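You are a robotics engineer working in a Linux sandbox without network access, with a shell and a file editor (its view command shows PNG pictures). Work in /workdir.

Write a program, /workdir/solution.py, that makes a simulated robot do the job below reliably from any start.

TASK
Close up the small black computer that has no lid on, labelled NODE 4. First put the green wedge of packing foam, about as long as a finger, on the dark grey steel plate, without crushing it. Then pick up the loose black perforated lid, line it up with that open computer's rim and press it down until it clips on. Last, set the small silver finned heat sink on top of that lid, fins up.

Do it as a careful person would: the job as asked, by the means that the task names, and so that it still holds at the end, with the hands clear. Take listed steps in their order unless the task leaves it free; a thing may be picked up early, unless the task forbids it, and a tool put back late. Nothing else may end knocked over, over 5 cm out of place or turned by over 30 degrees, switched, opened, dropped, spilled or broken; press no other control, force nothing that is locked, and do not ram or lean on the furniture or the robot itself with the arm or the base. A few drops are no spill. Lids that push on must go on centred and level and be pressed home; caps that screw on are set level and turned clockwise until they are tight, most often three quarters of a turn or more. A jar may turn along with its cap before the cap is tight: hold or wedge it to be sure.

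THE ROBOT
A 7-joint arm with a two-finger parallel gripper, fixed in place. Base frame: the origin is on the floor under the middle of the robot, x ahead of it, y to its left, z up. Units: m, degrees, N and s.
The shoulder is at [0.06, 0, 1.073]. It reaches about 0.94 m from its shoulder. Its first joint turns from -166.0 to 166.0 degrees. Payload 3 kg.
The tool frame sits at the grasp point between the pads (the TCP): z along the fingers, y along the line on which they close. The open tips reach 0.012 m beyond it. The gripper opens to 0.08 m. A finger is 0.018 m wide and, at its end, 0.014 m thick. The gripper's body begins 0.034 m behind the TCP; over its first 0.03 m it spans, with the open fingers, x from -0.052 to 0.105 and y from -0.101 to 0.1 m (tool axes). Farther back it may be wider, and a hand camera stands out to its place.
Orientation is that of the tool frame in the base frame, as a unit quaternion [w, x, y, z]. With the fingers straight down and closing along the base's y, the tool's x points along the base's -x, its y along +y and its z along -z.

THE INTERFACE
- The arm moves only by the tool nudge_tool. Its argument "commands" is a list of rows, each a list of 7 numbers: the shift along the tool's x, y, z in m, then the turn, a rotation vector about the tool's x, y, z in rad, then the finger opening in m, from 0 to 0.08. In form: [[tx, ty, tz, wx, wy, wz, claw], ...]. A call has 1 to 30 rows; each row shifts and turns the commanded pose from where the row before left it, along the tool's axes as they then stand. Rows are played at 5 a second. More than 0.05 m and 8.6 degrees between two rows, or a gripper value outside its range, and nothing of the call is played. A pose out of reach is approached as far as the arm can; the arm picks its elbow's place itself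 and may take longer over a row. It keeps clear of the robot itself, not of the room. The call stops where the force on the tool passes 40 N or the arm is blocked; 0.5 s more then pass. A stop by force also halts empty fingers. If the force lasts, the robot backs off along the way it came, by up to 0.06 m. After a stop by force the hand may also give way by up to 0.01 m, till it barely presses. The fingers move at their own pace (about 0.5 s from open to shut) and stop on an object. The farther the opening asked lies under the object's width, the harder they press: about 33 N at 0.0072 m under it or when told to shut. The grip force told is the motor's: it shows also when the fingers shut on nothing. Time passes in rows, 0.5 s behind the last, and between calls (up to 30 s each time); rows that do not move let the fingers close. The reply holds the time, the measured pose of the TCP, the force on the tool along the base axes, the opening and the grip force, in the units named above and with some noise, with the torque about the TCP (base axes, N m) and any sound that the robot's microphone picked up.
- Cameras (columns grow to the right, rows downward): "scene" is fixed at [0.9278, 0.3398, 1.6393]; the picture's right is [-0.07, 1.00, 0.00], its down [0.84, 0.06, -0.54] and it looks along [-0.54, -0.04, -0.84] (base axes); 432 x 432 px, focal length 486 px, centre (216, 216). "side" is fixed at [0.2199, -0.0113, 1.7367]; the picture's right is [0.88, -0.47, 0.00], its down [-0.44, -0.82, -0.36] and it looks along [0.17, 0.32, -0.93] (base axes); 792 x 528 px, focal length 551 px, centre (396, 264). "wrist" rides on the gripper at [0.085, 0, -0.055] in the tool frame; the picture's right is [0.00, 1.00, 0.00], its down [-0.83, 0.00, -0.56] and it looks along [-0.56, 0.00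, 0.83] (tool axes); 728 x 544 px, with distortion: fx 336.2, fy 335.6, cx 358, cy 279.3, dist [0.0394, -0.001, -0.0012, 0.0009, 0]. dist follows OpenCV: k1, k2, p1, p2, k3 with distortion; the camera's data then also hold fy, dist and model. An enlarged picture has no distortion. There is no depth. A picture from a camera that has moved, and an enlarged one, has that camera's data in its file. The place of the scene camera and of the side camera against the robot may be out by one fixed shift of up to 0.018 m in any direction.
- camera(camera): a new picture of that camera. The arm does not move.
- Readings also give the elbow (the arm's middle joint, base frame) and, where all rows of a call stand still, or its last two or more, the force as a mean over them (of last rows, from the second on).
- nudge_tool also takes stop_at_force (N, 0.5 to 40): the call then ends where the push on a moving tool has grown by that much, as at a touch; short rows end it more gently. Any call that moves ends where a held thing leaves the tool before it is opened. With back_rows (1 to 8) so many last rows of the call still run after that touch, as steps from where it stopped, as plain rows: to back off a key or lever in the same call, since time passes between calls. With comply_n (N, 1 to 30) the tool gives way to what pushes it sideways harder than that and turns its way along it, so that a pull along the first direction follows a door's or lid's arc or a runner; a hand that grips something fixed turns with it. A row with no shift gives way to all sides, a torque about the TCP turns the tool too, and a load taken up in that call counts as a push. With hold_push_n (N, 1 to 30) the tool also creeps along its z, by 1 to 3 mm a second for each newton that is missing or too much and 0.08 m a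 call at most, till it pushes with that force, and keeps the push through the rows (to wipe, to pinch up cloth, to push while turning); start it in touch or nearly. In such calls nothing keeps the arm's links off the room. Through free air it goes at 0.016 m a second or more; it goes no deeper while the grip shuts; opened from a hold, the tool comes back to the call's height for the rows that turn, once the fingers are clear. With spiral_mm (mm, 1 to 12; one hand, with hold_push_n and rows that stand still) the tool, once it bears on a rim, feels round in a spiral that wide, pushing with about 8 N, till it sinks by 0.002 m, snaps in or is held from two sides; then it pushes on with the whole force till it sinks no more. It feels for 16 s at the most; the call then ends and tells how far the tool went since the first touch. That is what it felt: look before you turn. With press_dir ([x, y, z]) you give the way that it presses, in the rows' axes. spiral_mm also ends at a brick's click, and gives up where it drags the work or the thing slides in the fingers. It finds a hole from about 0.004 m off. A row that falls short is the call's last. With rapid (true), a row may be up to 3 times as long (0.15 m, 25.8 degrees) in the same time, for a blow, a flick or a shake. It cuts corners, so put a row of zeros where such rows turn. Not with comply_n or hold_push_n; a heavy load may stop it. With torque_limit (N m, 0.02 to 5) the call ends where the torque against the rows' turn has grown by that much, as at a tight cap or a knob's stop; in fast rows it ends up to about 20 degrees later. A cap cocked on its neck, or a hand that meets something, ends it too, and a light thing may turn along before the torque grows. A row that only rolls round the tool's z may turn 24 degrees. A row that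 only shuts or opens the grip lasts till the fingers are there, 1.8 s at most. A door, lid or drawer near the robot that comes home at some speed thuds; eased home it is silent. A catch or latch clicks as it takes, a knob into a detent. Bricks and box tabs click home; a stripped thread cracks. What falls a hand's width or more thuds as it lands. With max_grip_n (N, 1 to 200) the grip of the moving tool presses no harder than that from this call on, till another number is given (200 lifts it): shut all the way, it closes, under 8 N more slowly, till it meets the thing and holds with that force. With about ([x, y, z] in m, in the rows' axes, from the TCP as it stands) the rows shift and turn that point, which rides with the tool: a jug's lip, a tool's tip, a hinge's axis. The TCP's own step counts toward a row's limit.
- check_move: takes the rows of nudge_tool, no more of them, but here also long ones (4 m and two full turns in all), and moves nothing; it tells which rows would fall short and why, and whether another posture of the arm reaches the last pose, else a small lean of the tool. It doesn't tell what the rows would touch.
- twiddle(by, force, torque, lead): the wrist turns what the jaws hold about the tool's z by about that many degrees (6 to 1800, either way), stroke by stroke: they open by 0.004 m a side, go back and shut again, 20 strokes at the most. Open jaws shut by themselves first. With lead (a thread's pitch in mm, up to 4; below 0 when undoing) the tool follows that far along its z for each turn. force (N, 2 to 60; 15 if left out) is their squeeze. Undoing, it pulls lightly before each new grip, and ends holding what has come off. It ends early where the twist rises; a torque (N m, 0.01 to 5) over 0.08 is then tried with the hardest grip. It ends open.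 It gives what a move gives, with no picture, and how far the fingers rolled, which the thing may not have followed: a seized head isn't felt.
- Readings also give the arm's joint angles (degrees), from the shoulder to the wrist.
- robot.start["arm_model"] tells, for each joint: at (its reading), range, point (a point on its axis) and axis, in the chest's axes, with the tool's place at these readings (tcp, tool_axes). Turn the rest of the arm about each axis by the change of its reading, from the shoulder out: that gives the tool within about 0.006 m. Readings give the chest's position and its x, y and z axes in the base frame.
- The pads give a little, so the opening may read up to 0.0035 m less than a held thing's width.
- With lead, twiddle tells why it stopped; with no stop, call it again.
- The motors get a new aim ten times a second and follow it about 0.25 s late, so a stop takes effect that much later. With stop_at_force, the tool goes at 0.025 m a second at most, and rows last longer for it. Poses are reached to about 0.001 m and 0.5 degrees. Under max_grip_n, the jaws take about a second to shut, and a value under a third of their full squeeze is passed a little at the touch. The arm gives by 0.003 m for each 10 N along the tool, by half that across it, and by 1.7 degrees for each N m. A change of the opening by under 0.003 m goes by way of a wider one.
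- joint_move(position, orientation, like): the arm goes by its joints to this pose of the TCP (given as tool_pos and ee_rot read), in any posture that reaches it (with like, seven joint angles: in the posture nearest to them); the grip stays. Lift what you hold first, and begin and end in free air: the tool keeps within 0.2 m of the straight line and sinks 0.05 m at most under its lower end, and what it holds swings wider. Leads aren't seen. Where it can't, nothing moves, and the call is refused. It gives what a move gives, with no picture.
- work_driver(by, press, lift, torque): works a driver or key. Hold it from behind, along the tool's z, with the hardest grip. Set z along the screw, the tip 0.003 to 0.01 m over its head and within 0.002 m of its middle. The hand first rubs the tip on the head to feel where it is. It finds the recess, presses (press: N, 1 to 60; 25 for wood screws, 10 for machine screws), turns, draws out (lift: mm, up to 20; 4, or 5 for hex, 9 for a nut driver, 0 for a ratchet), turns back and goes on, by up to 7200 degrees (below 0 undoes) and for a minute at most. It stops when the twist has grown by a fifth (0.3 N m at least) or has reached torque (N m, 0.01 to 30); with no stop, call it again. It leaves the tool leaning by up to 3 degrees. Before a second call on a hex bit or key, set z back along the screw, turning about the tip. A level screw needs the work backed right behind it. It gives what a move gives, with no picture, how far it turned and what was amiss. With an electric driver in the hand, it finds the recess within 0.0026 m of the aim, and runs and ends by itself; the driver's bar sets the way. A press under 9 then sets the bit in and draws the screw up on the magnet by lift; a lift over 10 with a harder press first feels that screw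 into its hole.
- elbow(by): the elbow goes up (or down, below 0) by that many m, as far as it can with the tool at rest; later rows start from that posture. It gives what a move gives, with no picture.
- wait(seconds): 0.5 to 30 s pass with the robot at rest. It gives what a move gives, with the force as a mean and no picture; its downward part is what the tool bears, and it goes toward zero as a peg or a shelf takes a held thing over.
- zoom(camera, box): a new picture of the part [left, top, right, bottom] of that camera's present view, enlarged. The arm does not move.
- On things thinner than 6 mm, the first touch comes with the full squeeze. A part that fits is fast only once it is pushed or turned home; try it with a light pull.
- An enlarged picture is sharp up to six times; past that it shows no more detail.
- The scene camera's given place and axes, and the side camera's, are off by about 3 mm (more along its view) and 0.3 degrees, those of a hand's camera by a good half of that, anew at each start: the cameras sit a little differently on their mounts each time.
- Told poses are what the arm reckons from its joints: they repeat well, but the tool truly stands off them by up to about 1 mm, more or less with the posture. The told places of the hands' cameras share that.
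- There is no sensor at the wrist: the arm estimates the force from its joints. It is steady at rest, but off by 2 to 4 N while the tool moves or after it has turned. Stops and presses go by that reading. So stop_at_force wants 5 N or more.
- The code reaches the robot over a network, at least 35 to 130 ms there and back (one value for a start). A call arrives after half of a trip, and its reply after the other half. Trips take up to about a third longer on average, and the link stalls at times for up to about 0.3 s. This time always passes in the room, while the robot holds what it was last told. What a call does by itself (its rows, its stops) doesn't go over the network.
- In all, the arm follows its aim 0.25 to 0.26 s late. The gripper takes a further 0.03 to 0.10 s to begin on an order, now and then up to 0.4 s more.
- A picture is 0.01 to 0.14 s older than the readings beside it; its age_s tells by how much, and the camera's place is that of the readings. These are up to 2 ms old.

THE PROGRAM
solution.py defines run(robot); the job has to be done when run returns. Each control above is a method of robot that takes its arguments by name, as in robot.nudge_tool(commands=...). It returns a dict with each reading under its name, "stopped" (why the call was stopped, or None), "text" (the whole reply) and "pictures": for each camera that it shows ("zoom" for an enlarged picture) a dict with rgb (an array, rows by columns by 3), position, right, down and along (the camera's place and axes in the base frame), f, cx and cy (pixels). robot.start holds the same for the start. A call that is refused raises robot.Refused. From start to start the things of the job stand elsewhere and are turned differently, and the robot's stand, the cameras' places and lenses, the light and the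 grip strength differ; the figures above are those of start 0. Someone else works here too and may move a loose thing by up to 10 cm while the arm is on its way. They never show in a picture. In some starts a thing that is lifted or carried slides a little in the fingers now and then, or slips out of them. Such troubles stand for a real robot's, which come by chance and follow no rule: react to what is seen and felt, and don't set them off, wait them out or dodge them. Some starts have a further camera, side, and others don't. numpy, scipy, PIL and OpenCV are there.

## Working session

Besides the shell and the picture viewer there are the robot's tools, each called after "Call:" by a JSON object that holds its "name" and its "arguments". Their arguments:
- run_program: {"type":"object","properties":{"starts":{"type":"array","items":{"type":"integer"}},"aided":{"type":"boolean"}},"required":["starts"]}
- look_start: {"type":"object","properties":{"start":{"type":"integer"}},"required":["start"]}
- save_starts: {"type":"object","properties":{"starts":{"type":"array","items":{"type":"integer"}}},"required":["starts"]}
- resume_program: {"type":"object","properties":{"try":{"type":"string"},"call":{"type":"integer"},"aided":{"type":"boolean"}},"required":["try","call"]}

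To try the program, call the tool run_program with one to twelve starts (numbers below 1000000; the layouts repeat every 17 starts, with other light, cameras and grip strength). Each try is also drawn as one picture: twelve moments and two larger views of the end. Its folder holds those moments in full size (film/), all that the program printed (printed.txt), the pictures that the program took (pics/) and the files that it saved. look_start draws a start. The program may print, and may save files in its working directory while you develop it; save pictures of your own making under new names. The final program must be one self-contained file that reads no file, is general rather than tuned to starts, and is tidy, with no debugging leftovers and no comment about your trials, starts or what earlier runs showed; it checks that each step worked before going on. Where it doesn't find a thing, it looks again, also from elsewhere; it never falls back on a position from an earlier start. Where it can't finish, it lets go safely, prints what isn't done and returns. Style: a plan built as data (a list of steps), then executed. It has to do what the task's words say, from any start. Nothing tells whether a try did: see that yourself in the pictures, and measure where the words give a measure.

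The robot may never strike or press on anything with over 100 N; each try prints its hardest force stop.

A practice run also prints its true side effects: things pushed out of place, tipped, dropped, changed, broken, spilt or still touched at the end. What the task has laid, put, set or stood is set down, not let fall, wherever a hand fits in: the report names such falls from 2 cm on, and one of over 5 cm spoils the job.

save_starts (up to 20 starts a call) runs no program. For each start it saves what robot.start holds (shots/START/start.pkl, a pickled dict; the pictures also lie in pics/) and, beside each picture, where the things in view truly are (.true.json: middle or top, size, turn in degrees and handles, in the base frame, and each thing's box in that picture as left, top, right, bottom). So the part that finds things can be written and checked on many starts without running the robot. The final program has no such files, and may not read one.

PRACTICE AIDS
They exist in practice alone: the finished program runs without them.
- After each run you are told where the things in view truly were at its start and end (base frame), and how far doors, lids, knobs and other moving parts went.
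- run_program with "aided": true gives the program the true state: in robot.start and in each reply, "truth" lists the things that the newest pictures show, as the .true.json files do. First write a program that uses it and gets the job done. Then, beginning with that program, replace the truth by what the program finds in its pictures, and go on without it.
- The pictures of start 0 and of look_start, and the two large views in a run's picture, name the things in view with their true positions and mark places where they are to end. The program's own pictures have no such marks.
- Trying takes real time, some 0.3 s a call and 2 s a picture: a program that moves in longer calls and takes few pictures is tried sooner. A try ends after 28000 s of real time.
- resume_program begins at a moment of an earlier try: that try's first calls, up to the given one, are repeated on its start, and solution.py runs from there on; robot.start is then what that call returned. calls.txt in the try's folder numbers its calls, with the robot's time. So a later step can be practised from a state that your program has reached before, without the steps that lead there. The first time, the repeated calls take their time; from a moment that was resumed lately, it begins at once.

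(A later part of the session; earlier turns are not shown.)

```bash
cd /workdir && cat build.sh && wc -l src/*.py && cat src/b_act.py | sed -n 1,420p
```

```text
#!/bin/bash
# ./build.sh [final | extra dev files...]
cd /workdir
if [ "$1" = final ]; then cat src/a_see.py src/b_act.py > solution.py; else cat src/a_see.py src/b_act.py src/z_dev.py "$@" > solution.py; fi
[ "$1" = final ] || sed -i 's/print(f"Setback while trying to {step.what}: {setback}")/str(setback)=="-" or print("  SB", job.robot.n, setback)/' solution.py
python3 -m py_compile solution.py && (python3 -m pyflakes solution.py 2>/dev/null; wc -l solution.py)
  524 src/a_see.py
 1006 src/b_act.py
   74 src/z_dev.py
 1604 total


# ---------------------------------------------------------------------------------- the arm

class Setback(Exception):
    """Something did not go as meant; the step has to start over."""
    cost = 1


class Missing(Setback):
    """A search from all sides has failed; it is not worth repeating often."""
    cost = 7

    def __init__(self, thing):
        super().__init__(f"the {thing.name} is nowhere to be seen")


UNUSABLE_PICTURE = (ValueError, IndexError, cv2.error)     # what a fit to a useless picture may raise

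FINGERTIP = 0.012                  # how far the tips reach beyond the TCP
FINGER = (0.018, 0.014)            # a fingertip's width and thickness
PALM = 0.034                       # how far the gripper's body lies behind the TCP
PALM_OUTLINE = np.array([(x, y, -PALM) for x in (-0.03, 0.03) for y in (-0.1, -0.05, 0.05, 0.1)]
                        + [(0.105, y, -PALM) for y in (-0.025, 0.025)])
WIDE_OPEN = 0.08
FULL_SQUEEZE = 200                 # as a limit on the grip, this means none
WRIST_BEHIND, WRIST_INWARD = 0.207, 0.088      # where the wrist joint lies from the TCP
WRIST_SPAN = (0.235, 0.714)        # how near to the shoulder and how far from it the wrist can be
TWIST_RANGE = (-110.0, 200.0)      # the hand's yaw against the direction from the shoulder
# Edges of a finger's dark pad in the tool frame (mm, y counted from the pad's face): two ends and
# the direction to the brighter side. They show where the wrist camera really sits.
PAD_EDGES = np.array([[(8.03, 1.17, 9.75), (7.58, 7.3, 10.29), (1, 0, 1)],
                      [(8.97, 9.42, 5.06), (9.21, 9.37, -6.99), (0, 1, 0)],
                      [(5.7, 8.06, -6.28), (-6.59, 7.97, -6.39), (0, 1, 0)],
                      [(-8.76, 2.22, -5.72), (-8.43, 8.29, -6.07), (-1, 0, -1)],
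                      [(-8.81, 0.21, -7.77), (-8.43, -0.03, -0.85), (0, -1, 0)]]) / 1000


def fingers_down(yaw):
    """Tool axes with the fingers straight down and the wrist camera looking toward yaw."""
    return turn(yaw * UP) @ np.diag([-1.0, 1.0, -1.0])


def raised(pose, height):
    return Pose(pose.p + height * UP, pose.R)


class Arm:
    """Moves, grips and pictures in terms of poses."""

    def __init__(self, robot):
        self.robot = robot
        start = robot.start
        self.shoulder = (np.array(start["chest position"])
                         + np.array(start["arm_model"]["point"][0]) @ np.array(start["chest axes"]))
        self.opening = WIDE_OPEN
        self.holding = self.held_width = self.pose = None
        self.snapped = False       # a clip was heard to snap in, and not to pop out since
        self._note(start)
        wrist = start["pictures"].get("wrist") or robot.camera(camera="wrist")["pictures"]["wrist"]
        self.tool_from_lens = View(wrist).pose.inverse().carry(self.pose)
        self.lens_shift, self.cast = np.zeros(3), 0.0

    def _note(self, reply):
        w, x, y, z = reply["ee_rot"]
        self.came_from = self.pose
        self.pose = Pose(np.array(reply["tool_pos"]), Rotation.from_quat([x, y, z, w]).as_matrix())
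        self.width, self.joints = reply["width"], reply["joint angles"]
        heard = str(reply.get("heard"))
        self.snapped = "snap" in heard or (self.snapped and "pop" not in heard)
        stopped = reply.get("stopped")
        if self.holding and ("left the tool" in (stopped or "") or not self.feels_load()):
            raise Setback(f"the fingers lost their hold on the {self.holding.name}")
        return stopped

    def feels_load(self):
        """The fingers stay told to shut, so they close as soon as the load is gone."""
        return self.width > 0.5 * self.held_width

    # ---- looking

    def look(self):
        """A view from the wrist, with the fingers blanked out."""
        view = self.bare_look().balance(self.cast)
        for side in (1, -1):
            view.hide(self.pose.place([
                (flank * x, side * (self.width / 2 + y), z) for flank in (1, -1)
                for x, y, z in ((0.0105, -0.001, 0.0135), (0.0105, 0.015, 0.0135),
                                (0.012, -0.001, -0.036), (0.012, 0.03, -0.036))]))
        return view

    def bare_look(self):
        view = View(self.robot.camera(camera="wrist")["pictures"]["wrist"])
        self.pose = view.pose.carry(self.tool_from_lens)
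        view.eye = view.eye + self.pose.R @ self.lens_shift
        return view

    def find_lens(self, views):
        """Correct the wrist camera's place, in these views too, by where it sees the finger pads."""
        edges = np.concatenate([(PAD_EDGES + np.outer((1, 1, 0), (0, self.width / 2, 0))) * (1, side, 1)
                                for side in (1, -1)])
        points = np.linspace(edges[:, 0], edges[:, 1], 8, axis=1).reshape(-1, 3)
        bright = unit(np.repeat(edges[:, 2], 8, axis=0))

        def fit_from(guess):
            def model(view, offsets):
                tool = view.pose.carry(self.tool_from_lens)
                return tool.place(points - guess - offsets), bright @ tool.R.T, True
            offsets, share = fit_edges(views, model, (0.003,) * 3, (16, 10, 6, 3))
            return share, guess + offsets

        share, shift = best(map(fit_from, 0.004 * np.r_[np.zeros((1, 3)), np.eye(3), -np.eye(3)]))
        if share < 0.5:
            raise Setback("the wrist camera does not make out the finger pads")
        self.lens_shift = self.lens_shift + shift
        for view in views:
            view.eye = view.eye + view.pose.carry(self.tool_from_lens).R @ shift

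    # ---- poses

    def bearing(self, point):
        return heading(point - self.shoulder)

    def around(self, bearing, radius, z):
        return at_height(self.shoulder + radius * turn(bearing * UP)[:, 0], z)

    def twist(self, pose):
        low = np.mean(TWIST_RANGE) - 180
        return (pose.yaw + 180 - self.bearing(pose.p) - low) % 360 + low

    def can_reach(self, places, slack=0.05):
        radius = apart(places, self.shoulder)
        return (0.2 < radius) & (radius < 0.85 + slack) & (places[..., 0] > -0.15)

    def hand(self, point, yaw):
        """The fingers-down pose at point. It leans no more than the reach demands, and rather so
        that both fingers stay equally high."""
        upright = fingers_down(yaw)
        leans = grid(np.zeros(3), 20, 1.0).reshape(-1, 3)
        wrists = point + turn(leans @ upright.T) @ (WRIST_BEHIND * UP)
        spans = np.hypot(apart(wrists, self.shoulder) - WRIST_INWARD, wrists[:, 2] - self.shoulder[2])
        beyond = np.abs(spans - np.clip(spans, *WRIST_SPAN))
        return Pose(point, upright @ turn(leans[np.lexsort((leans ** 2 @ (4, 1, 0), beyond))[0]]))

    def strain(self, pose):
        """0 for a pose in the middle of the last joint's range, over 1 beyond its ends."""
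        return abs(self.twist(pose) - np.mean(TWIST_RANGE)) / (np.ptp(TWIST_RANGE) / 2)

    # ---- moving

    def play(self, steps, **options):
        """Play steps (shift and turn in the tool's axes); returns why they stopped, if they did."""
        rows = [[*map(float, step), float(self.opening)] for step in steps]
        for first in range(0, len(rows), 30):
            stopped = self._note(self.robot.nudge_tool(commands=rows[first:first + 30], **options))
            if stopped:
                return stopped
        return None

    def follow(self, points, axes, pace, **options):
        """Go through closely spaced poses in rows no longer than pace."""
        turns = Rotation.from_matrix(axes[:-1].transpose(0, 2, 1) @ axes[1:]).magnitude()
        lengths = np.linalg.norm(np.diff(points, axis=0), axis=1)
        effort = np.r_[0, np.cumsum(np.maximum(lengths / pace, np.degrees(turns) / 7) + 1e-9)]
        marks = np.linspace(0, effort[-1], int(np.ceil(effort[-1])) + 1)
        poses = [Pose(np.array([np.interp(mark, effort, column) for column in points.T]), R)
                 for mark, R in zip(marks, Slerp(effort, Rotation.from_matrix(axes))(marks).as_matrix())]
        steps = [a.inverse().carry(b) for a, b in zip(poses, poses[1:])]
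        rows = [(*step.p, *Rotation.from_matrix(step.R).as_rotvec()) for step in steps]
        return self.play(rows + [np.zeros(6)], **options)

    def line(self, goal, pace=0.02, **options):
        return self.follow(np.array([self.pose.p, goal.p]), np.array([self.pose.R, goal.R]), pace, **options)

    def go(self, goal, tolerance=0.002, pace=0.02):
        """Go straight to a pose in free air and make sure that the hand is there."""
        for _ in range(3):
            if self.line(goal, pace):
                raise Setback("the hand met something on its way")
            if apart(self.pose.p, goal.p) < tolerance and abs(self.pose.p[2] - goal.p[2]) < 0.002:
                return
        if np.linalg.norm(self.pose.p - goal.p) > tolerance + 0.004:
            raise Setback("the hand does not get where it has to")

    def feel_down(self, goal):
        """Go down to goal, the last part slowly; True if the hand touched something on the way."""
        near = raised(goal, 0.012)
        if self.pose.p[2] > near.p[2] + 0.004 and self.line(near, 0.003, stop_at_force=6):
            return True
        return bool(self.line(goal, 0.001, stop_at_force=6))

    def swing(self, goal, floor):
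        """Go round the base to goal, never lower than floor(places) between the two ends."""
        ends = [(self.bearing(pose.p), apart(pose.p, self.shoulder), pose.p[2], self.twist(pose),
                 *np.degrees(Rotation.from_matrix(pose.R @ fingers_down(pose.yaw + 180).T).as_rotvec()))
                for pose in (self.pose, goal)]
        path = np.linspace(*ends, 60)
        points = np.array([self.around(*row[:3]) for row in path])
        points[:, 2] = np.maximum(points[:, 2], floor(points))
        axes = np.array([turn(row[4:]) @ fingers_down(row[0] + row[3]) for row in path])
        if self.follow(np.r_[[self.pose.p], points, [goal.p]], np.r_[axes[:1], axes, axes[-1:]], 0.03):
            raise Setback("the hand met something on its way")
        if np.linalg.norm(self.pose.p - goal.p) > 0.003:
            self.go(goal)

    def unwind(self, z):
        """Work close to the base swings the elbow aside; bring it back over the hand."""
        bearing = self.bearing(self.pose.p)
        if abs(self.joints[0] - bearing) < 35:
            return
        self.line(Pose(at_height(self.pose.p, z), self.pose.R), 0.04)
        point = self.around(bearing, max(0.42, apart(self.pose.p, self.shoulder)), z)
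        x, y, z, w = Rotation.from_matrix(self.pose.R).as_quat().tolist()
        like = [float(bearing), 20, 0, 110, 0, 50, -float(self.twist(self.pose))]
        self._note(self.robot.joint_move(position=point.tolist(), orientation=[w, x, y, z], like=like))

    def push(self, force, rows=6, **options):
        """Stand still and push along the fingers with that force."""
        self.play([np.zeros(6)] * rows, hold_push_n=force, **options)

    def press(self, force):
        """Push on what the hand touches and ease off again; returns how far that has gone down."""
        touched = self.pose.p[2]
        self.push(force)
        self.push(2)
        return touched - self.pose.p[2]

    def grip(self, force=FULL_SQUEEZE):
        """Shut the fingers with no more than that force and let them come to rest."""
        self.opening = 0.0
        self.play([np.zeros(6)], max_grip_n=force)
        self.play([np.zeros(6)] * 3)

    def still_holds(self):
        """Whether the load is felt in most of a few readings at rest."""
        thing, self.holding, felt = self.holding, None, 0
        for _ in range(3):
            self.play([np.zeros(6)])
            felt += self.feels_load()
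        self.holding = thing if felt > 1 else None
        return felt > 1

    def release(self, opening):
        self.holding, self.opening = None, min(opening, WIDE_OPEN)
        self.play([np.zeros(6)] * 2)


# ---------------------------------------------------------------------------------- the job

LID_DEPTH = 0.0045                 # what the clipped lid adds to the computer's height
LID_PERCH = 0.0033                 # how high a loose lid's middle lies over the rim
FOAM_OPENING, FOAM_SQUEEZE = 0.042, 3
WIPING_DENT, ROLLING_DENT = 0.0035, 0.005      # how far a fingertip sinks into the foam to move it
SINK_OPENING = 0.046
CLIP_FORCE = 24
OVER_BENCH, OVER_MAT = 0.033, 0.022    # room left under the hand and its load on the way
# How far a thing may be off, along and about its own axes, when its outline is fitted.
LOOSE = (0.005, 0.005, 0.005, 5, 5, 3)
LEVEL = (0.005, 0.005, 0.005, 0.01, 0.01, 3)
STANDING = (0.004, 0.004, 0.0003, 0.01, 0.01, 1)
PINCHED = (0.005, 0.0003, 0.003, 0.5, 8, 0.5)


class Job:
    """What is known of the bench in this run, and the actions of the plan."""

    def __init__(self, robot):
        self.robot, self.arm = robot, Arm(robot)
        self.cameras = [name for name in ("scene", "side") if name in robot.start["pictures"]]
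        self.middle = None         # of the work, where the scene camera points
        self.bench = None          # height of its top
        self.mat = None
        self.case = None           # the open computer, its x axis pointing away from its free end
        self.last_seen = {}        # poses by the things' names
        self.in_hand = None        # pose of the held thing in the tool frame
        self.lid_misses, self.lined_up_before = 0, False
        self.wedge_clearance = 0.004   # of the fingertips over the rim; less once the wedge has sunk in

    # ---- heights and room

    @property
    def rim(self):
        return self.case.p[2] + CASE.shape.height / 2

    @property
    def mat_top(self):
        return self.case.p[2] - CASE.shape.height / 2

    def over_case(self, places, margin=0.0):
        return CASE.shape.covers(self.case.inverse().place(places), margin)

    def ground(self, places, margin=0.002):
        """The height of the bench, the mat or the open computer's rim under these places, with
        the mat and the computer taken to be larger by the margin."""
        return np.where(self.over_case(places, margin), self.rim,
                        np.where(self.mat.gap(places) < margin, self.mat_top, self.bench))

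    def fingertips(self, hand, opening):
        """The corners of both fingertips."""
        return hand.place([(x * FINGER[0] / 2, side * (opening / 2 + y), FINGERTIP)
                           for x in (1, -1) for side in (1, -1) for y in (0, FINGER[1])])

    def with_tips_at(self, z, hand, opening):
        """The hand raised or lowered so that its lowest fingertip is at that height."""
        return raised(hand, z - self.fingertips(hand, opening)[:, 2].min())

    def crowding(self, hand, opening):
        """How much of the hand would be in the mat or in what stands on it; 0 if it is clear."""
        tips, palm = self.fingertips(hand, opening), hand.place(PALM_OUTLINE)
        tips_in = (tips[:, 2] < self.ground(tips) - 0.006) * (0.002 - self.mat.gap(tips))
        palm_in = (palm[:, 2] < self.rim + 2 * LID_DEPTH) * np.maximum(-0.032 - self.mat.gap(palm), 0)
        return 100 * (tips_in.sum() + palm_in.sum() / 2)

    def best_hand(self, point, yaws, opening):
        """Of the hands at point with these yaws, the best for room, level fingers and little strain."""
        def cost(hand):
            strain = self.arm.strain(hand)
            return 100 * (strain > 1) + self.crowding(hand, opening) + 4 * abs(hand.R[2, 1]) + strain / 2
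        return min((self.arm.hand(point, yaw) for yaw in yaws), key=cost)

    def front(self):
        """The direction from the computer, square to its length, to the robot's side."""
        return min((side * self.case.R[:, 1] for side in (1, -1)),
                   key=lambda way: apart(self.case.p + 0.15 * way, self.arm.shoulder))

    def porch(self):
        """A place on the open bench in front of the computer: between the two there is only mat."""
        places = self.case.p + np.outer(np.arange(0, 0.5, 0.005), self.front())
        return at_height(places[np.argmax(self.mat.gap(places) > 0.11)], self.bench)

    def cruise(self, places):
        """The lowest height at which the hand and its load pass safely over these places."""
        if self.case is None:
            return self.bench + 0.13
        depth = FINGERTIP
        if self.arm.holding:
            depth = max(depth, self.in_hand.place(self.arm.holding.shape.vertices)[:, 2].max())
        return depth + np.interp(self.mat.gap(places), (0.06, 0.11), (self.rim + OVER_MAT, self.bench + OVER_BENCH))

    def travel(self, goal):
        if not self.arm.holding and apart(goal.p, self.arm.pose.p) > 0.12:
            self.arm.unwind(self.bench + 0.2)
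        self.arm.swing(goal, self.cruise)

    def pass_porch(self, axes):
        """Loads go to and from the computer this way, and so never over the other devices."""
        porch = self.porch()
        self.travel(Pose(at_height(porch, self.cruise(porch)), axes))

    def back_off(self, height):
        self.arm.line(raised(self.arm.pose, height))

    # ---- finding things

    def levels(self):
        """The heights on which a loose thing may have come to lie."""
        return self.bench, self.mat_top, self.rim + LID_DEPTH / 2

    def may_lie(self, view, places, level):
        """Whether a thing seen at these places can be lying on that level."""
        behind_case = self.over_case(view.aim(self.rim + 0.005, places)) & (level < self.rim)
        return ((self.ground(places, 0.004) < level + 0.005) & (self.ground(places, 0.008) > level - 0.005)
                & ~behind_case)

    def sightings(self, thing, camera):
        """Rough poses of a thing in a new picture of a camera, the likeliest first."""
        view = self.look() if camera == "wrist" else View(self.robot.camera(camera=camera)["pictures"][camera])
        enough = thing.enough
        if thing is SINK:
            found, enough = self.sink_sightings(view, camera), FAINT_FINS
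        elif thing is CASE:
            found = spot(view, CASE, self.bench + 0.035, self.arm.can_reach, 0.0)
        else:
            found = spot(view, thing, self.bench + thing.shape.height / 2, self.on_bench, 0.0)
        return [(view, pose) for score, pose in found if score > enough and self.arm.can_reach(pose.p, 0)][:2]

    def on_bench(self, places):
        return self.arm.can_reach(places) & (self.mat.gap(places) > 0)

    def sink_sightings(self, view, camera):
        """Fins show only in enlarged pictures: go through the bench patch by patch, beginning
        where something small differs from its surroundings."""
        places = grid(UP * (self.bench + SINK.shape.height / 2), 1.0, 0.005)
        colours = np.where(self.on_bench(places)[..., None], view.colours(places), np.nan)
        tone = coolness(colours) + np.abs(darkness(colours) - local_mean(darkness(colours), 20)) / 3
        odd = local_mean(tone, 5) - local_mean(tone, 20)
        found = []
        for place in peaks(places, odd / (local_mean(np.abs(odd), 30) + 0.005), 0.1, 24):
            patch = view
            if camera != "wrist":
                half = min(0.12 / view.grain(place), 100)
                middle = np.clip(view.pixels(place), half, np.array(view.rgb.shape[1::-1]) - half - 1)
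                box = [int(edge) for edge in (*(middle - half), *(middle + half))]
                patch = View(self.robot.zoom(camera=camera, box=box)["pictures"]["zoom"])
            found.append(spot_sink(patch, place, 0.11))
            if found[-1][0] > SINK.enough + 0.1:
                break
        return sorted(found, key=lambda entry: -entry[0])

    def leads(self, thing):
        """Where to look for a thing: where it was last seen, then wherever a camera shows
        something like it, with the arm in one place after another."""
        if thing.name in self.last_seen:
            yield None, self.last_seen[thing.name]
        for camera in self.cameras:
            yield from self.sightings(thing, camera)
        if thing in (WEDGE, LID, SINK):
            yield None, self.case
        bearing = self.arm.bearing(self.middle)
        for aside, radius in ((45, 0.45), (0, 0.4), (-45, 0.45), (-25, 0.68), (25, 0.68)):
            self.travel(self.arm.hand(self.arm.around(bearing + aside, radius, self.bench + 0.2), bearing + aside))
            for camera in self.cameras + ["wrist"]:
                yield from self.sightings(thing, camera)

    def find(self, thing, measure):
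        """Bring the hand over a thing and return its pose as measure(view, guess) gives it."""
        tried = []
        for _, guess in self.leads(thing):
            if sum(apart(guess.p, place) < 0.04 for place in tried) > 1:
                continue
```

```bash
cd /workdir && sed -n 420,760p src/b_act.py
```

```text
                continue
            tried.append(guess.p)
            rises = (0.02, 0.04) if self.arm.holding else (0.055, 0.07)
            for aside, rise in zip((0, 90), rises):
                point = at_height(guess.p, self.cruise(guess.p) + rise)
                self.travel(self.best_hand(point, guess.yaw + aside + np.array([0, 180]), WIDE_OPEN))
                pose = measure(self.look(), guess)
                if pose and self.arm.can_reach(pose.p, 0):
                    self.last_seen[thing.name] = pose
                    return pose
        raise Missing(thing)

    def close_in(self, thing, measure, grasp):
        """Hover just over a thing once two looks agree on it, following it if it has been moved.
        Returns its pose and the hand that grasp(pose) gives for it."""
        self.arm.opening = WIDE_OPEN
        pose = self.find(thing, measure)
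        for _ in range(6):
            hand = grasp(pose)
            top = max(pose.place(thing.shape.vertices)[:, 2].max(),
                      self.ground(self.fingertips(hand, WIDE_OPEN), 0.01).max(),
                      self.rim - PALM if self.mat.gap(pose.p) < 0.11 else self.bench)
            hover = self.with_tips_at(top + 0.018, hand, WIDE_OPEN)
            self.travel(hover)
            before, from_near = pose, measure(self.look(), pose)
            pose = self.last_seen[thing.name] = from_near or self.find(thing, measure)
            hand = grasp(pose)
            if apart(pose.p, before.p) < 0.008 and hand.R[:, 0] @ hover.R[:, 0] > 0.97:
                if not from_near:
                    self.travel(hover)
                self.arm.go(Pose(at_height(hand.p, hover.p[2]), hand.R))
                return pose, hand
        raise Setback(f"the {thing.name} does not stay where it was seen")

    def measure_plate(self, view, guess):
        """A close view may not show its ends, so it is taken to be far from the guess only where
        that clearly suits the view better."""
        seed = Pose(at_height(guess.p, self.bench + PLATE.shape.height / 2), guess.R)
        near, far = (search([view], PLATE, [seed], shift, 0.0, yaw=12) for shift in (0.008, 0.04))
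        score, pose = far if far[0] > near[0] + 0.06 else near
        return pose if score > PART_OF_PLATE else None

    def measure_wedge(self, view, guess):
        """The foam is only a little greener than the mat, so the mat's green is taken out of the
        picture wherever it is the backdrop."""
        places = grid(at_height(guess.p, self.bench), 0.3, 0.01)
        mat = places[self.mat.gap(places) < 0.008]
        case = self.case.place(CASE.shape.vertices)
        backdrop = view.silhouette(np.r_[mat, mat + (self.mat_top - self.bench) * UP, case]) & ~view.silhouette(case)
        view.balance(0.8 * MAT_GREEN * backdrop)
        seeds = []
        for level in self.levels():
            places = grid(at_height(guess.p, level + 0.007), 0.15, 0.004)
            foam = local_mean(foam_colour(view.colours(places)), 6) > 0.6
            seeds += list(places[foam & self.may_lie(view, places, level)])
        if not seeds:
            return None
        score, pose = best(search([view], WEDGE, [Pose(seed, turn((roll, 0, 0))) for seed in seeds],
                                  0.005, 0.004, tilt=8, count=400) for roll in (0, 90, 180, 270))
        return pose if score > WEDGE.enough else None

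    def measure_lid(self, view, guess):
        def nearby(places):
            return (apart(places, guess.p) < 0.15) & (self.mat.gap(places) > 0)
        seeds = [pose for _, pose in spot(view, LID, self.bench + 0.005, nearby, 0.01, 2)]
        if not seeds:
            return None
        score, pose = search([view], LID, seeds, 0.008, 0.012, yaw=12, tilt=14, count=500)
        share, pose = refine([view], LID.shape, pose, LOOSE, (14, 8, 4, 3))
        return pose if min(score, share) > LID.enough else None

    def measure_fallen_lid(self, views):
        """A lid that lies on the computer or just before it. Black on black, it shows only where
        it juts out, or else by hiding the green board."""
        is_open = any(self.looks_open(view) for view in views)
        squared = Pose(at_height(self.case.p, self.rim + LID_PERCH), self.case.R)
        blacks = [np.nanmedian(darkness(view.colours(grid(squared.p, 0.03, 0.002)))) for view in views]
        for view in views:
            view.hide(self.case.place(CASE.shape.vertices))
        on_rim = cover_overhang(views, blacks, squared)
        if not is_open:
            return on_rim
        _, leaning = best(search(views, LID, [self.leaning_lid(distance, slope)], 0.01, 0.002, 15, 6, 200)
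                          for distance in (0.045, 0.07, 0.095) for slope in (0, 30))
        juts_out = apart(on_rim.p, squared.p) > 0.015
        fits = []
        for seed, doubt, credit in [(leaning, LOOSE, 0.0)] + ([(on_rim, STANDING, 0.15)] if juts_out else []):
            share, pose = refine(views, LID.shape, seed, doubt, (14, 8, 4, 3))
            score = np.mean([likeness(view, LID, pose.p[None], pose.R[None], 0.002) for view in views])
            fits.append((min(score, share) + credit, pose))
        score, pose = best(fits)
        return pose if score > 0.52 else None

    def leaning_lid(self, distance, slope):
        """The lid that far in front of the computer, sloping down to whatever is under its front edge."""
        way = self.front()
        axes, middle = turn(slope * np.cross(UP, way)), self.case.p + distance * way
        to_edge = axes @ way * LID.shape.width / 2 * (slope > 0)
        return Pose(at_height(middle, self.ground(middle + to_edge) + 0.002 - to_edge[2]), axes @ self.case.R)

    def looks_open(self, view):
        return search([view], CASE, [self.case], 0.002, 0.0, yaw=1, count=60)[0] > CASE.enough

    def measure_sink(self, view, guess):
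        levels = self.levels() if self.mat.gap(guess.p) < 0.1 else [self.bench]
        score, pose = best(spot_sink(view, at_height(guess.p, level + SINK.shape.height / 2), 0.13)
                           for level in levels)
        return pose if score > SINK.enough else None

    # ---- holding things

    @property
    def load(self):
        return self.arm.pose.carry(self.in_hand)

    def look(self):
        """A view from the wrist, with the load blanked out."""
        view = self.arm.look()
        if self.arm.holding:
            vertices = self.arm.holding.shape.vertices
            view.hide(self.load.place(vertices + 0.001 * np.sign(vertices)))
        return view

    def take(self, thing, pose):
        """Note that the closed fingers hold the thing, which is at pose."""
        self.arm.holding, self.arm.held_width = thing, self.arm.width
        self.in_hand = self.arm.pose.inverse().carry(pose)

    def lift(self):
        self.arm.line(raised(self.arm.pose, max(0.0, self.cruise(self.arm.pose.p) - self.arm.pose.p[2])), 0.01)

    def set_down(self, hand):
        """Lower the load until it touches or the hand is at that pose, let go and draw back."""
        thing, self.arm.holding = self.arm.holding, None
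        self.arm.feel_down(hand)
        self.last_seen[thing.name] = self.load
        self.arm.release(self.arm.width + 0.022)
        self.back_off(0.065)

    # ---- getting one's bearings

    def measure_bench(self):
        """Its height follows from two wrist pictures taken a little apart."""
        arm, scene = self.arm, View(self.robot.start["pictures"]["scene"])
        heights = arm.shoulder[2] - np.arange(0.15, 0.45, 0.004)
        self.middle = scene.aim(np.median(heights))
        bearing, z = arm.bearing(self.middle), max(arm.pose.p[2], arm.shoulder[2] - 0.07)
        radius = np.clip(apart(self.middle, arm.shoulder), 0.45, 0.6)
        views = []
        for aside in (-9, 9):
            arm.swing(arm.hand(arm.around(bearing + aside, radius, z), bearing), lambda _: z)
            views.append(arm.bare_look())
        arm.find_lens(views)
        z, agreement = surface_height(views, arm.around(bearing, radius + 0.03, 0), heights)
        if agreement < 0.3:
            raise Setback("the bench top cannot be made out")
        self.bench = z

    def measure_case(self):
        for wide, guess in self.leads(CASE):
            point = at_height(guess.p, self.bench + 0.15)
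            self.travel(min((self.arm.hand(point, guess.yaw + half) for half in (0, 180)), key=self.arm.strain))
            view = self.arm.look()
            score, case = search([view], CASE, [guess], 0.02, 0.012, count=500)
            if score < CASE.enough:
                continue
            self.arm.cast += green_cast(view, case)
            beyond = grid(np.array([CASE.shape.length / 2 + 0.03, 0, -CASE.shape.height / 2]), 0.012, 0.004)
            ahead, behind = ((greenness(view.colours(case.place(beyond * (end, 1, 1)))) > 0.02).sum()
                             for end in (1, -1))
            if ahead > behind:
                case = Pose(case.p, turn(180 * UP) @ case.R)
            views = []
            for height in (0.11, 0.075):
                self.arm.swing(self.arm.hand(case.p + height * UP, case.yaw), lambda _: self.bench)
                views.append(self.arm.look())
            _, case = search(views, CASE, [case], 0.004, 0.004, yaw=3)
            share, case = refine(views, CASE.shape, case, LEVEL)
            if share > 0.4:
                self.case = case
                if self.mat is None:
                    self.mat = Mat(wide, guess, case.p)
                    self.mat.trim(views[0], case, self.front())
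                return
        raise Missing(CASE)

    # ---- the foam wedge

    def find_plate(self):
        """Make sure where it is, so as not to search for it with the wedge in hand."""
        self.find(PLATE, self.measure_plate)

    def level_under(self, wedge):
        if self.over_case(wedge.p, 0.02) and wedge.p[2] > self.rim - 0.006:
            return self.rim
        return self.mat_top if wedge.p[2] > self.mat_top + 0.002 else self.bench

    def wedge_grasp(self, wedge):
        """Across the wedge's thick part. The fingers dip into the computer only where they cannot
        catch its wall between them."""
        hand = self.best_hand(wedge.p + 0.008 * UP, wedge.yaw + np.array([0, 180]), FOAM_OPENING)
        level, clearance = self.level_under(wedge), self.wedge_clearance
        if level < self.rim:
            clearance = -0.002
        elif not self.over_case(self.fingertips(hand, FOAM_OPENING - 2 * FINGER[1]), 0.0).all():
            clearance = max(clearance, 0.001)
        return self.with_tips_at(level + clearance, hand, FOAM_OPENING)

    def pick_wedge(self):
        arm = self.arm
        self.last_seen.setdefault(WEDGE.name, self.case)
        wedge, hand = self.close_in(WEDGE, self.measure_wedge, self.wedge_grasp)
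        on_case = self.level_under(wedge) == self.rim
        if not on_case and self.crowding(hand, FOAM_OPENING):
            self.draw_wedge_clear(wedge)
            raise Setback("the foam wedge lay where the fingers could not get round it")
        arm.release(FOAM_OPENING)
        if arm.feel_down(hand):
            self.back_off(0.002 if on_case else 0.001)
        arm.grip(FOAM_SQUEEZE)
        if not 0.008 < arm.width < 0.032:
            self.wedge_clearance = max(self.wedge_clearance - 0.0025, -0.008)
            raise Setback("the fingers missed the foam wedge")
        self.wedge_clearance = min(self.wedge_clearance, 0.0015)
        self.take(WEDGE, wedge)
        self.lift()

    def draw_wedge_clear(self, wedge):
        """Wipe it toward the open bench with the fingertips pressed lightly on its top. If it lies
        on its side, they press on its outer half only, so that it can roll over."""
        arm, way = self.arm, self.front()
        point, height, distance = wedge.p, WEDGE.shape.height, 0.11 - self.mat.gap(wedge.p)
        if wedge.tilt > 45:
            across = unit(np.cross(UP, wedge.R[:, 0]))
            way = across * np.sign(across @ way)
            point = wedge.place((-0.006, 0, 0)) + way * FINGER[0] / 2
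            height, distance = WEDGE.shape.width, 0.035
        hand = arm.hand(at_height(point, max(arm.pose.p[2], self.rim + 0.02)), heading(-way))
        self.travel(hand)
        arm.release(0.004)
        if arm.feel_down(self.with_tips_at(self.level_under(wedge) + height - WIPING_DENT, hand, 0.004)):
            arm.line(raised(arm.pose, -WIPING_DENT), 0.001, stop_at_force=12)
        arm.line(Pose(arm.pose.p + distance * way, hand.R), 0.004, stop_at_force=12)
        self.last_seen[WEDGE.name] = Pose(arm.pose.p, wedge.R)
        self.back_off(0.02)

    def carry_wedge(self):
        """Squeezed foam that slips may shoot off lengthwise, so it travels in line with the bench."""
        def cost(hand):
            strain = max(arm.strain(hand), arm.strain(Pose(arm.pose.p, hand.R)))
            return 100 * (strain > 1) - hand.R[:, 0] @ arm.pose.R[:, 0]

        arm, guess = self.arm, self.last_seen[PLATE.name]
        point = at_height(guess.p, self.cruise(guess.p) + 0.02)
        hand = min((arm.hand(point, self.case.yaw + half) for half in (0, 180)), key=cost)
        if self.mat.gap(arm.pose.p) < 0:
            self.pass_porch(hand.R)
        self.travel(hand)
        self.last_seen[PLATE.name] = self.measure_plate(self.look(), guess) or self.find(PLATE, self.measure_plate)

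    def lay_wedge(self):
        arm, plate = self.arm, self.last_seen[PLATE.name]
        hand = arm.hand(plate.p + FINGERTIP * UP, arm.pose.yaw + 180)
        if hand.tilt > 2:
            hand = self.best_hand(hand.p, arm.bearing(plate.p) + np.array([0, 180]), FOAM_OPENING)
        overhang = max(self.in_hand.p[2] + WEDGE.shape.height / 2 - FINGERTIP - 0.004, 0.002)
        hand = self.with_tips_at(self.bench + PLATE.shape.height + overhang, hand, FOAM_OPENING)
        self.travel(raised(hand, 0.014))
        self.set_down(hand)

    def check_wedge(self):
        """It must lie wholly on the plate. If a fall has turned it over, it is rolled back."""
        self.arm.release(WIDE_OPEN)
        for _ in range(8):
            view = self.look()
            wedge = self.measure_wedge(view, self.last_seen[WEDGE.name])
            plate = self.measure_plate(view, self.last_seen[PLATE.name])
            if not (wedge and plate):
                raise Setback("the foam wedge is not to be seen on the plate")
            if not PLATE.shape.covers(plate.inverse().place(wedge.place(WEDGE.shape.vertices))).all():
                raise Setback("the foam wedge is not wholly on the plate")
            wedge = self.wedge_at_rest([view], wedge)
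            if wedge.R[2, 2] < 0.5:
                self.travel(self.best_hand(self.arm.pose.p, wedge.yaw + np.array([90, -90]), WIDE_OPEN))
                wedge = self.wedge_at_rest([view, self.look()], wedge)
            self.last_seen[WEDGE.name] = wedge
            if wedge.R[2, 2] > 0.5:
                return
            self.roll_wedge(wedge, plate)
        print("The foam wedge is on the plate, but may not be the same way up as it was.")

    def wedge_at_rest(self, views, wedge):
        """The wedge on the plate, lying on that one of its four faces which suits the views best."""
        top = self.bench + PLATE.shape.height
        heights = (WEDGE.shape.height, WEDGE.shape.width) * 2
        seeds = [Pose(at_height(wedge.p, top + height / 2), turn((90 * quarters, 0, 0)))
                 for quarters, height in enumerate(heights)]
        return best(search(views, WEDGE, [seed], 0.008, 0.001, count=400) for seed in seeds)[1]

    def roll_wedge(self, wedge, plate):
        """Roll it a quarter turn about its length, by one fingertip pressed lightly on its top."""
        way = np.cross(UP, wedge.R[:, 0])
        if way @ (-wedge.R[:, 2] if wedge.tilt > 45 else plate.p - wedge.p) < 0:
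            way = -way
        corners = wedge.place(WEDGE.shape.vertices)
        width, height = np.ptp(corners @ way), np.ptp(corners[:, 2])
        hinge = wedge.place((-0.006, 0, 0)) + (width * way - height * UP) / 2
        spoke = (height - ROLLING_DENT) * UP - 0.36 * height * way
        tips = hinge + turn(np.outer(np.linspace(0, 75, 16), np.cross(UP, way))) @ spoke
        points = np.r_[tips, [tips[-1] + 0.015 * way]] - WIDE_OPEN / 2 * way + FINGERTIP * UP
        hand = self.best_hand(points[0], wedge.yaw + np.array([0, 180]), WIDE_OPEN)
        self.travel(raised(hand, 0.012))
        self.arm.go(raised(hand, 0.008), 0.001)
        self.arm.line(hand, 0.002, stop_at_force=12)
        points = np.r_[[self.arm.pose.p], points]
        self.arm.follow(points, np.array([hand.R] * len(points)), 0.002, stop_at_force=12)
        self.back_off(0.055)

    # ---- the lid

    def lid_grasp(self, lid):
        point = lid.p + (FINGERTIP - LID.shape.height / 2) * UP
        return self.best_hand(point, lid.yaw + np.array([0, 180]), WIDE_OPEN)

    def look_for_fallen_lid(self):
        """Its pose if it was lost near the computer and lies there, from two sides."""
        if LID.name not in self.last_seen or apart(self.last_seen[LID.name].p, self.case.p) > 0.2:
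            return None
        self.arm.opening, views = WIDE_OPEN, []
        for way in (-self.front(), self.case.R[:, 0]):
            self.travel(self.arm.hand(self.case.p + 0.03 * self.front() + 0.1 * UP, heading(way)))
            views.append(self.look())
        return self.measure_fallen_lid(views)

    def pick_lid(self):
        arm = self.arm
        lid = self.look_for_fallen_lid()
        if lid:
            hand = self.lid_grasp(lid)
            self.travel(Pose(at_height(hand.p, self.rim + 0.04), hand.R))
        else:
```

```bash
cd /workdir && sed -n 760,1010p src/b_act.py; cat src/z_dev.py
```

```text
        else:
            lid, hand = self.close_in(LID, self.measure_lid, self.lid_grasp)
        if self.over_case(lid.p, 0.003):
            if arm.feel_down(raised(hand, -0.001 * min(self.lid_misses, 2))):
                raise Setback("the fingers do not come down beside the lid")
        elif lid.tilt > 4 or lid.p[2] > self.bench + 0.01 or self.crowding(hand, WIDE_OPEN):
            self.draw_lid(lid, self.front())
            raise Setback("the lid lay where the fingers could not get round it")
        elif self.lid_misses > 1:
            self.lid_misses = 0
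            along = self.case.R[:, 0]
            self.draw_lid(lid, along * np.sign(along @ (lid.p - self.last_seen[PLATE.name].p)))
            raise Setback("something beside the lid may be in the fingers' way")
        elif not arm.feel_down(raised(hand, -0.006)) or arm.pose.p[2] > hand.p[2] + 0.006:
            self.lid_misses += 1
            raise Setback("the fingers do not come down beside the lid")
        arm.grip()
        if arm.snapped:
            raise Setback("the lid snapped in as the fingers took it")
        if abs(arm.width - LID.shape.width) > 0.005:
            self.lid_misses += 1
            raise Setback("the fingers missed the lid")
        self.lid_misses, self.lined_up_before = 0, False
        self.take(LID, arm.pose.carry(Pose((FINGERTIP - LID.shape.height / 2) * UP, fingers_down(0).T)))
        self.lift()
        self.check_lid_held()

    def draw_lid(self, lid, way):
        """Draw the lid that way to where there is more room: if it leans, with the fingertips
        behind it, and if it lies flat, with the fingertips on top."""
        arm, front = self.arm, self.front()
        top = lid.place(LID.shape.vertices)[:, 2].max()
        behind = LID.shape.width / 2 * np.cos(np.radians(lid.tilt)) + 0.015 if lid.tilt > 12 else 0.0
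        if top < self.rim + 0.005:
            behind = min(behind, (lid.p - self.case.p) @ front - CASE.shape.width / 2 - 0.013)
        hand = arm.hand(at_height(lid.p - behind * front, arm.pose.p[2]), heading(-front))
        self.travel(hand)
        arm.release(0.02)
        floor = max(self.ground(self.fingertips(hand, 0.02)).max() + 0.0015, top - 0.012)
        on_top = arm.feel_down(Pose(at_height(hand.p, floor + FINGERTIP - (0 if behind > 0 else 0.004)), hand.R))
        if on_top and arm.pose.p[2] - FINGERTIP > self.rim - 0.003:
            raise Setback("the lid is not felt where it was seen")
        distance = 0.05 if behind > 0 else max(0.05, 0.115 - self.mat.gap(lid.p))
        goal = Pose(arm.pose.p + distance * way, hand.R)
        if on_top:
            arm.line(goal, distance / 28, hold_push_n=6)
            arm.push(2, 2)
        else:
            arm.line(goal, 0.004, stop_at_force=8)
        self.back_off(0.02)

    def check_lid_held(self):
        """Measure how the lid sits in the fingers now."""
        view = self.arm.look()
        view.hide(self.case.place(np.minimum(CASE.shape.vertices[:4] * (0.93, 0.93, 1), (0, 1, 1))))
        share, lid = 0, None
        for pitch in (0, 12, -12, 24, -24):
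            for slide in (0, 0.009, -0.009, 0.018, -0.018):
                if share < 0.85:
                    seed = self.in_hand.carry(Pose(np.array([slide, 0, 0]), turn((0, pitch, 0))))
                    fit = refine([view], LID.shape, self.arm.pose.carry(seed), PINCHED, (24, 12, 6, 3))
                    share, lid = best([(share, lid), fit])
        if share < 0.5:
            raise Setback("the lid cannot be made out in the fingers")
        self.take(LID, lid)

    def seat(self):
        """The hand that puts the held lid squarely on the rim."""
        lid = Pose(at_height(self.case.p, self.rim + LID.shape.height / 2), self.case.R)
        return lid.carry(self.in_hand.inverse())

    def seat_lid(self):
        """Line it up with the rim, press it in and let go. If it does not go in, it is lined up once
        more; after that it is let go all the same, as the fingertips may be bearing on the rim."""
        arm = self.arm
        if not self.over_case(arm.pose.p):
            self.pass_porch(self.seat().R)
        self.travel(raised(self.seat(), 0.024))
        self.check_lid_held()
        share, case = refine([self.look()], CASE.shape, self.case, STANDING, (12, 6, 3))
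        if share < 0.5:
            self.put_aside()
            self.measure_case()
            raise Setback("the open computer was not where it had been")
        self.case = case
        arm.go(raised(self.seat(), 0.007), 0.0008)
        arm.holding = None
        arm.feel_down(raised(self.seat(), -0.005))
        if arm.press(CLIP_FORCE) < 0.0006 and not (arm.snapped or self.lined_up_before):
            arm.holding, self.lined_up_before = LID, True
            raise Setback("the lid did not go into the rim")
        self.last_seen[LID.name] = self.load
        self.back_off(0.0008)
        arm.release(WIDE_OPEN)
        self.back_off(0.018)

    def press_lid_home(self):
        """A lid can stay short of its clips while the fingers hold it, so press on its top. The
        push grows without a break, as a tap can make the lid catch before it is home."""
        arm = self.arm
        hand = Pose(at_height(self.case.p, self.rim + LID_DEPTH + FINGERTIP), arm.pose.R)
        arm.release(LID.shape.width / 2)
        arm.line(raised(hand, -0.005), 0.0007, stop_at_force=CLIP_FORCE)
        if arm.pose.p[2] > hand.p[2] - 0.003:
            arm.press(CLIP_FORCE)
        self.back_off(0.05)
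        arm.release(WIDE_OPEN)
        if not arm.snapped:
            raise Setback("the lid did not snap in")

    def measure_closed_case(self, view):
        expected = raised(self.case, LID.shape.height / 2)
        score, found = search([view], CLOSED, [expected], 0.03, 0.0, yaw=10)
        share, box = best(refine([view], CLOSED.shape, seed, STANDING) for seed in (expected, found))
        if score < CLOSED.enough or share < 0.65:
            raise Setback("the computer is not to be seen with its lid flush")
        self.case = Pose(at_height(box.p, self.case.p[2]), box.R)

    def check_lid(self):
        """The computer must now be a plain black box that shows nothing of its green board."""
        self.travel(self.arm.hand(self.case.p + 0.075 * UP, self.case.yaw))
        view = self.look()
        self.measure_closed_case(view)
        if self.looks_open(view):
            raise Setback("the computer is still open")

    # ---- the heat sink

    def sink_grasp(self, sink):
        """On the flat outer fins, unless the other way round gives more room or more level fingers.
        Where there is room for neither, the fingers close along the edge of the mat."""
        def cost(hand):
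            askew = abs(np.sin(np.radians(2 * (hand.yaw - sink.yaw))))
            return self.crowding(hand, SINK_OPENING) + max(abs(hand.R[2, 1]), 2 * askew, 0.08)

        tips = sink.p[2] - SINK.shape.height / 2 + 0.0025
        choices = sink.yaw + np.array([0, 180]), sink.yaw + np.array([90, 270]), [heading(-self.front())]
        hands = [self.best_hand(at_height(sink.p, tips + FINGERTIP), yaws, SINK_OPENING) for yaws in choices]
        return self.with_tips_at(tips, min(hands, key=cost), SINK_OPENING)

    def pick_sink(self):
        arm = self.arm
        sink, hand = self.close_in(SINK, self.measure_sink, self.sink_grasp)
        arm.release(SINK_OPENING)
        arm.feel_down(hand)
        if arm.pose.p[2] > hand.p[2] + 0.005:
            raise Setback("the fingers do not come down beside the heat sink")
        arm.grip()
        if not 0.8 < arm.width / SINK.shape.width < 1.45:
            raise Setback("the fingers missed the heat sink")
        self.take(SINK, sink)
        self.lift()

    def perch(self):
        """The hand that stands the held heat sink on the middle of the lid."""
        point = at_height(self.case.p, self.rim + LID_DEPTH + SINK.shape.height / 2)
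        hand = self.arm.hand(point, self.case.yaw)
        return Pose(hand.place(-self.in_hand.p), hand.R)

    def set_sink_down(self):
        if not self.over_case(self.arm.pose.p):
            self.pass_porch(self.perch().R)
        self.travel(raised(self.perch(), 0.019))
        self.measure_closed_case(self.look())
        self.arm.go(raised(self.perch(), 0.008))
        self.set_down(raised(self.perch(), -0.006))

    def check_sink(self):
        sink = self.measure_sink(self.look(), self.case)
        if not (sink and sink.p[2] > self.rim and self.over_case(sink.place(SINK.shape.vertices)).all()):
            raise Setback("the heat sink does not stand on the lid with its fins up")

    # ---- setbacks and ending

    def recover(self):
        """Take stock after a setback: keep what is still held, and get the hand clear."""
        arm, thing = self.arm, self.arm.holding
        way_back = arm.came_from.p - arm.pose.p
        if thing and not arm.still_holds():
            overrun = unit(way_back) * min(np.linalg.norm(way_back), 0.08)
            self.last_seen[thing.name] = Pose(self.load.p + overrun, self.load.R)
        if not arm.holding or (thing is LID and arm.snapped):
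            arm.release(arm.width + 0.015)
        if self.bench is not None:
            self.lift()

    def put_aside(self):
        """Set the load, if there is one, on the open bench."""
        if self.arm.holding:
            self.pass_porch(self.arm.pose.R)
            self.set_down(Pose(self.porch() + (FINGERTIP - 0.003) * UP, self.arm.pose.R))

    def withdraw(self):
        if self.case is not None:
            self.travel(Pose(self.porch() + 0.22 * UP, self.arm.pose.R))


# ---------------------------------------------------------------------------------- the plan

# fetch takes the step's thing into the hand; it is left out of a new try while the thing is held.
# patience is how much the step's setbacks may cost before the job is given up.
# achieved tells whether the step's aim was reached in spite of a setback.
Step = namedtuple("Step", "what fetch actions patience achieved", defaults=[lambda job: False])

PLAN = [
    Step("measure the bench", None, [Job.measure_bench], 3),
    Step("find the open computer", None, [Job.measure_case], 8),
    Step("find the steel plate", None, [Job.find_plate], 8),
    Step("put the foam wedge on the steel plate", Job.pick_wedge,
         [Job.carry_wedge, Job.lay_wedge, Job.check_wedge], 28),
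    Step("clip the lid onto the open computer", Job.pick_lid, [Job.seat_lid, Job.press_lid_home], 20,
         achieved=lambda job: job.arm.snapped),
    Step("see that the lid is on", None, [Job.check_lid], 3),
    Step("set the heat sink on the lid, fins up", Job.pick_sink, [Job.set_sink_down, Job.check_sink], 20),
    Step("take the hand away", None, [Job.withdraw], 2),
]
GIVE_UP = Step("let go and take the hand away", None, [Job.put_aside, Job.withdraw], 3)


def carry_out(job, step):
    """Run a step, over again after each setback; True once it went through."""
    spent = 0
    while spent < step.patience:
        try:
            if spent or step is GIVE_UP:
                job.recover()
                if step.achieved(job):
                    return True
            if step.fetch and not job.arm.holding:
                step.fetch(job)
            for action in step.actions:
                action(job)
            return True
        except (Setback, job.robot.Refused, *UNUSABLE_PICTURE) as setback:
            print(f"Setback while trying to {step.what}: {setback}")
            spent += getattr(setback, "cost", 1)
    return False


def run(robot):
    job = Job(robot)
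    for number, step in enumerate(PLAN):
        if not carry_out(job, step):
            carry_out(job, GIVE_UP)
            print("Not done: " + "; ".join(left.what for left in PLAN[number:]) + ".")
            return
    print("Done: the wedge is on the plate, the lid is clipped on and the heat sink stands on it.")


# ======================= DEV HARNESS (not part of the final program) =======================
import json as _json, time as _time, traceback as _tb, functools as _ft
np.set_printoptions(precision=4, suppress=True, linewidth=220)
_LOG = open("log.txt", "w"); _PICS = []; _S = {}; _J = {}
def _log(*x): print(*x, file=_LOG, flush=True)
def _fmt(x):
    if isinstance(x, Pose): return "Pose(%s yaw %.1f tilt %.1f)" % (x.p, x.yaw, x.tilt)
    if isinstance(x, Thing): return x.name
    if isinstance(x, (tuple, list)): return "[" + ", ".join(_fmt(y) for y in x[:4]) + "]"
    if isinstance(x, (float, np.floating)): return "%.4f" % x
    if isinstance(x, (View, Job, Arm, Prism)) or callable(x): return "."
    return str(x)
_N = {'W': 'foam wedge', 'L': 'black computer lid', 'C': 'studded computer', 'H': 'heat sink', 'P': 'steel plate'}
def _truth(r):
    ch = []
    for k in 'WCLHP':
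        c = [t for t in r.get('truth') or [] if t['name'] == _N[k]]
        if k == 'L' and c: c = [t for t in c if not (abs(t['centre'][2] - 0.831) < 0.002 and 0.15 < np.linalg.norm(np.array(t['centre'][:2]) - _S['C'][:2]) < 0.22)]
        if k == 'C' and c: c = [t for t in c if np.linalg.norm(np.array(t['centre'][:2]) - _S.get('C', _S['W'])[:2]) < 0.13]
        if not c: continue
        t = c[0]; v = np.array([*t['centre'], t['yaw'], t['tilt']])
        if k not in _S or np.abs(v - _S[k]).max() > 1e-4: ch.append(f"{k}={v.tolist()}")
        _S[k] = v
    return ch
class _Robot:
    def __init__(s, r): s.r = r; s.start = dict(r.start); s.Refused = r.Refused; s.n = 0; _log('start', *_truth(r.start))
    def __getattr__(s, name):
        def f(**k):
            r = getattr(s.r, name)(**k); s.n += 1
            if name in ('camera', 'zoom'):
                ch = _truth(r); a = _J['job'].arm
                _log('  #%d' % s.n, name, k, *ch)
                _PICS.append(dict(n=s.n, tag=[f.name for f in _tb.extract_stack() if f.name in Job.__dict__], p=a.pose.p.tolist(), R=a.pose.R.tolist(), w=a.width, lens=a.lens_shift.tolist(), cast=float(a.cast), hold=a.holding and a.holding.name, case=_J['job'].case and [x.tolist() for x in _J['job'].case], S={k: v.tolist() for k, v in _S.items()}))
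                _json.dump(_PICS, open('pics.json', 'w'))
            else:
                o = {a: b for a, b in k.items() if a != 'commands'}
                _log('  #%d' % s.n, r['clock'], name[:5], len(k.get('commands', [])), o or '', r['tool_pos'], 'F', r['wrist_force'], 'w', r['width'], r['gripper_force'], 'q', [round(x) for x in r['joint angles']], (r['stopped'] or '')[-45:], r.get('heard') or '', 'OOR' if 'out of reach' in r['text'] else '', *_truth(r))
                _J['clock'] = r['clock']
            return r
        return f
def _wrap(fn, name):
    @_ft.wraps(fn)
    def g(*a, **k):
        t = _time.process_time(); _J['d'] = _J.get('d', 0) + (name in ('spot', 'spot_sink'))
        try: r = fn(*a, **k)
        finally: _J['d'] -= name in ('spot', 'spot_sink')
        if not _J['d']: _log(name, *[x.name for x in a if isinstance(x, Thing)], '->', _fmt(r), 't%.1f' % (_time.process_time() - t))
        return r
    return g
for _n in ('search', 'spot', 'refine', 'spot_sink', 'surface_height'): globals()[_n] = _wrap(globals()[_n], _n)
_init = Job.__init__
def _i(s, r): _init(s, r); _J['job'] = s
Job.__init__ = _i
def _act(fn):
    def g(job):
        _log('==', fn.__name__)
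        try: fn(job)
        except Exception as e: _log('!!', repr(e)); raise
    return g
PLAN = [s._replace(fetch=s.fetch and _act(s.fetch), actions=[_act(a) for a in s.actions]) for s in PLAN]
Job.recover = _act(Job.recover)
for _n in ('measure_wedge', 'measure_lid', 'measure_sink', 'measure_fallen_lid'): setattr(Job, _n, _wrap(getattr(Job, _n), _n))
_run = run
def run(robot):
    r = _Robot(robot); _J['robot'] = r
    if 'dev_setup' in globals(): dev_setup(r)
    _run(r)
    j = _J['job']; a = j.arm
    import pickle; pickle.dump(dict(bench=j.bench, case=j.case and tuple(j.case), mat=j.mat and j.mat.outline, middle=j.middle), open('job.pkl', 'wb'))
    print('clock', _J['clock'], 'calls', r.n, 'bench %.4f' % j.bench, 'lens', a.lens_shift * 1000)
    b = a.bearing(a.pose.p)
    a.line(Pose(a.around(b, 0.45, 1.1), turn((b + 120) * UP) @ turn((0, -30, 0)) @ np.diag([-1., 1, -1])), 0.04); robot.camera(camera='wrist')
```

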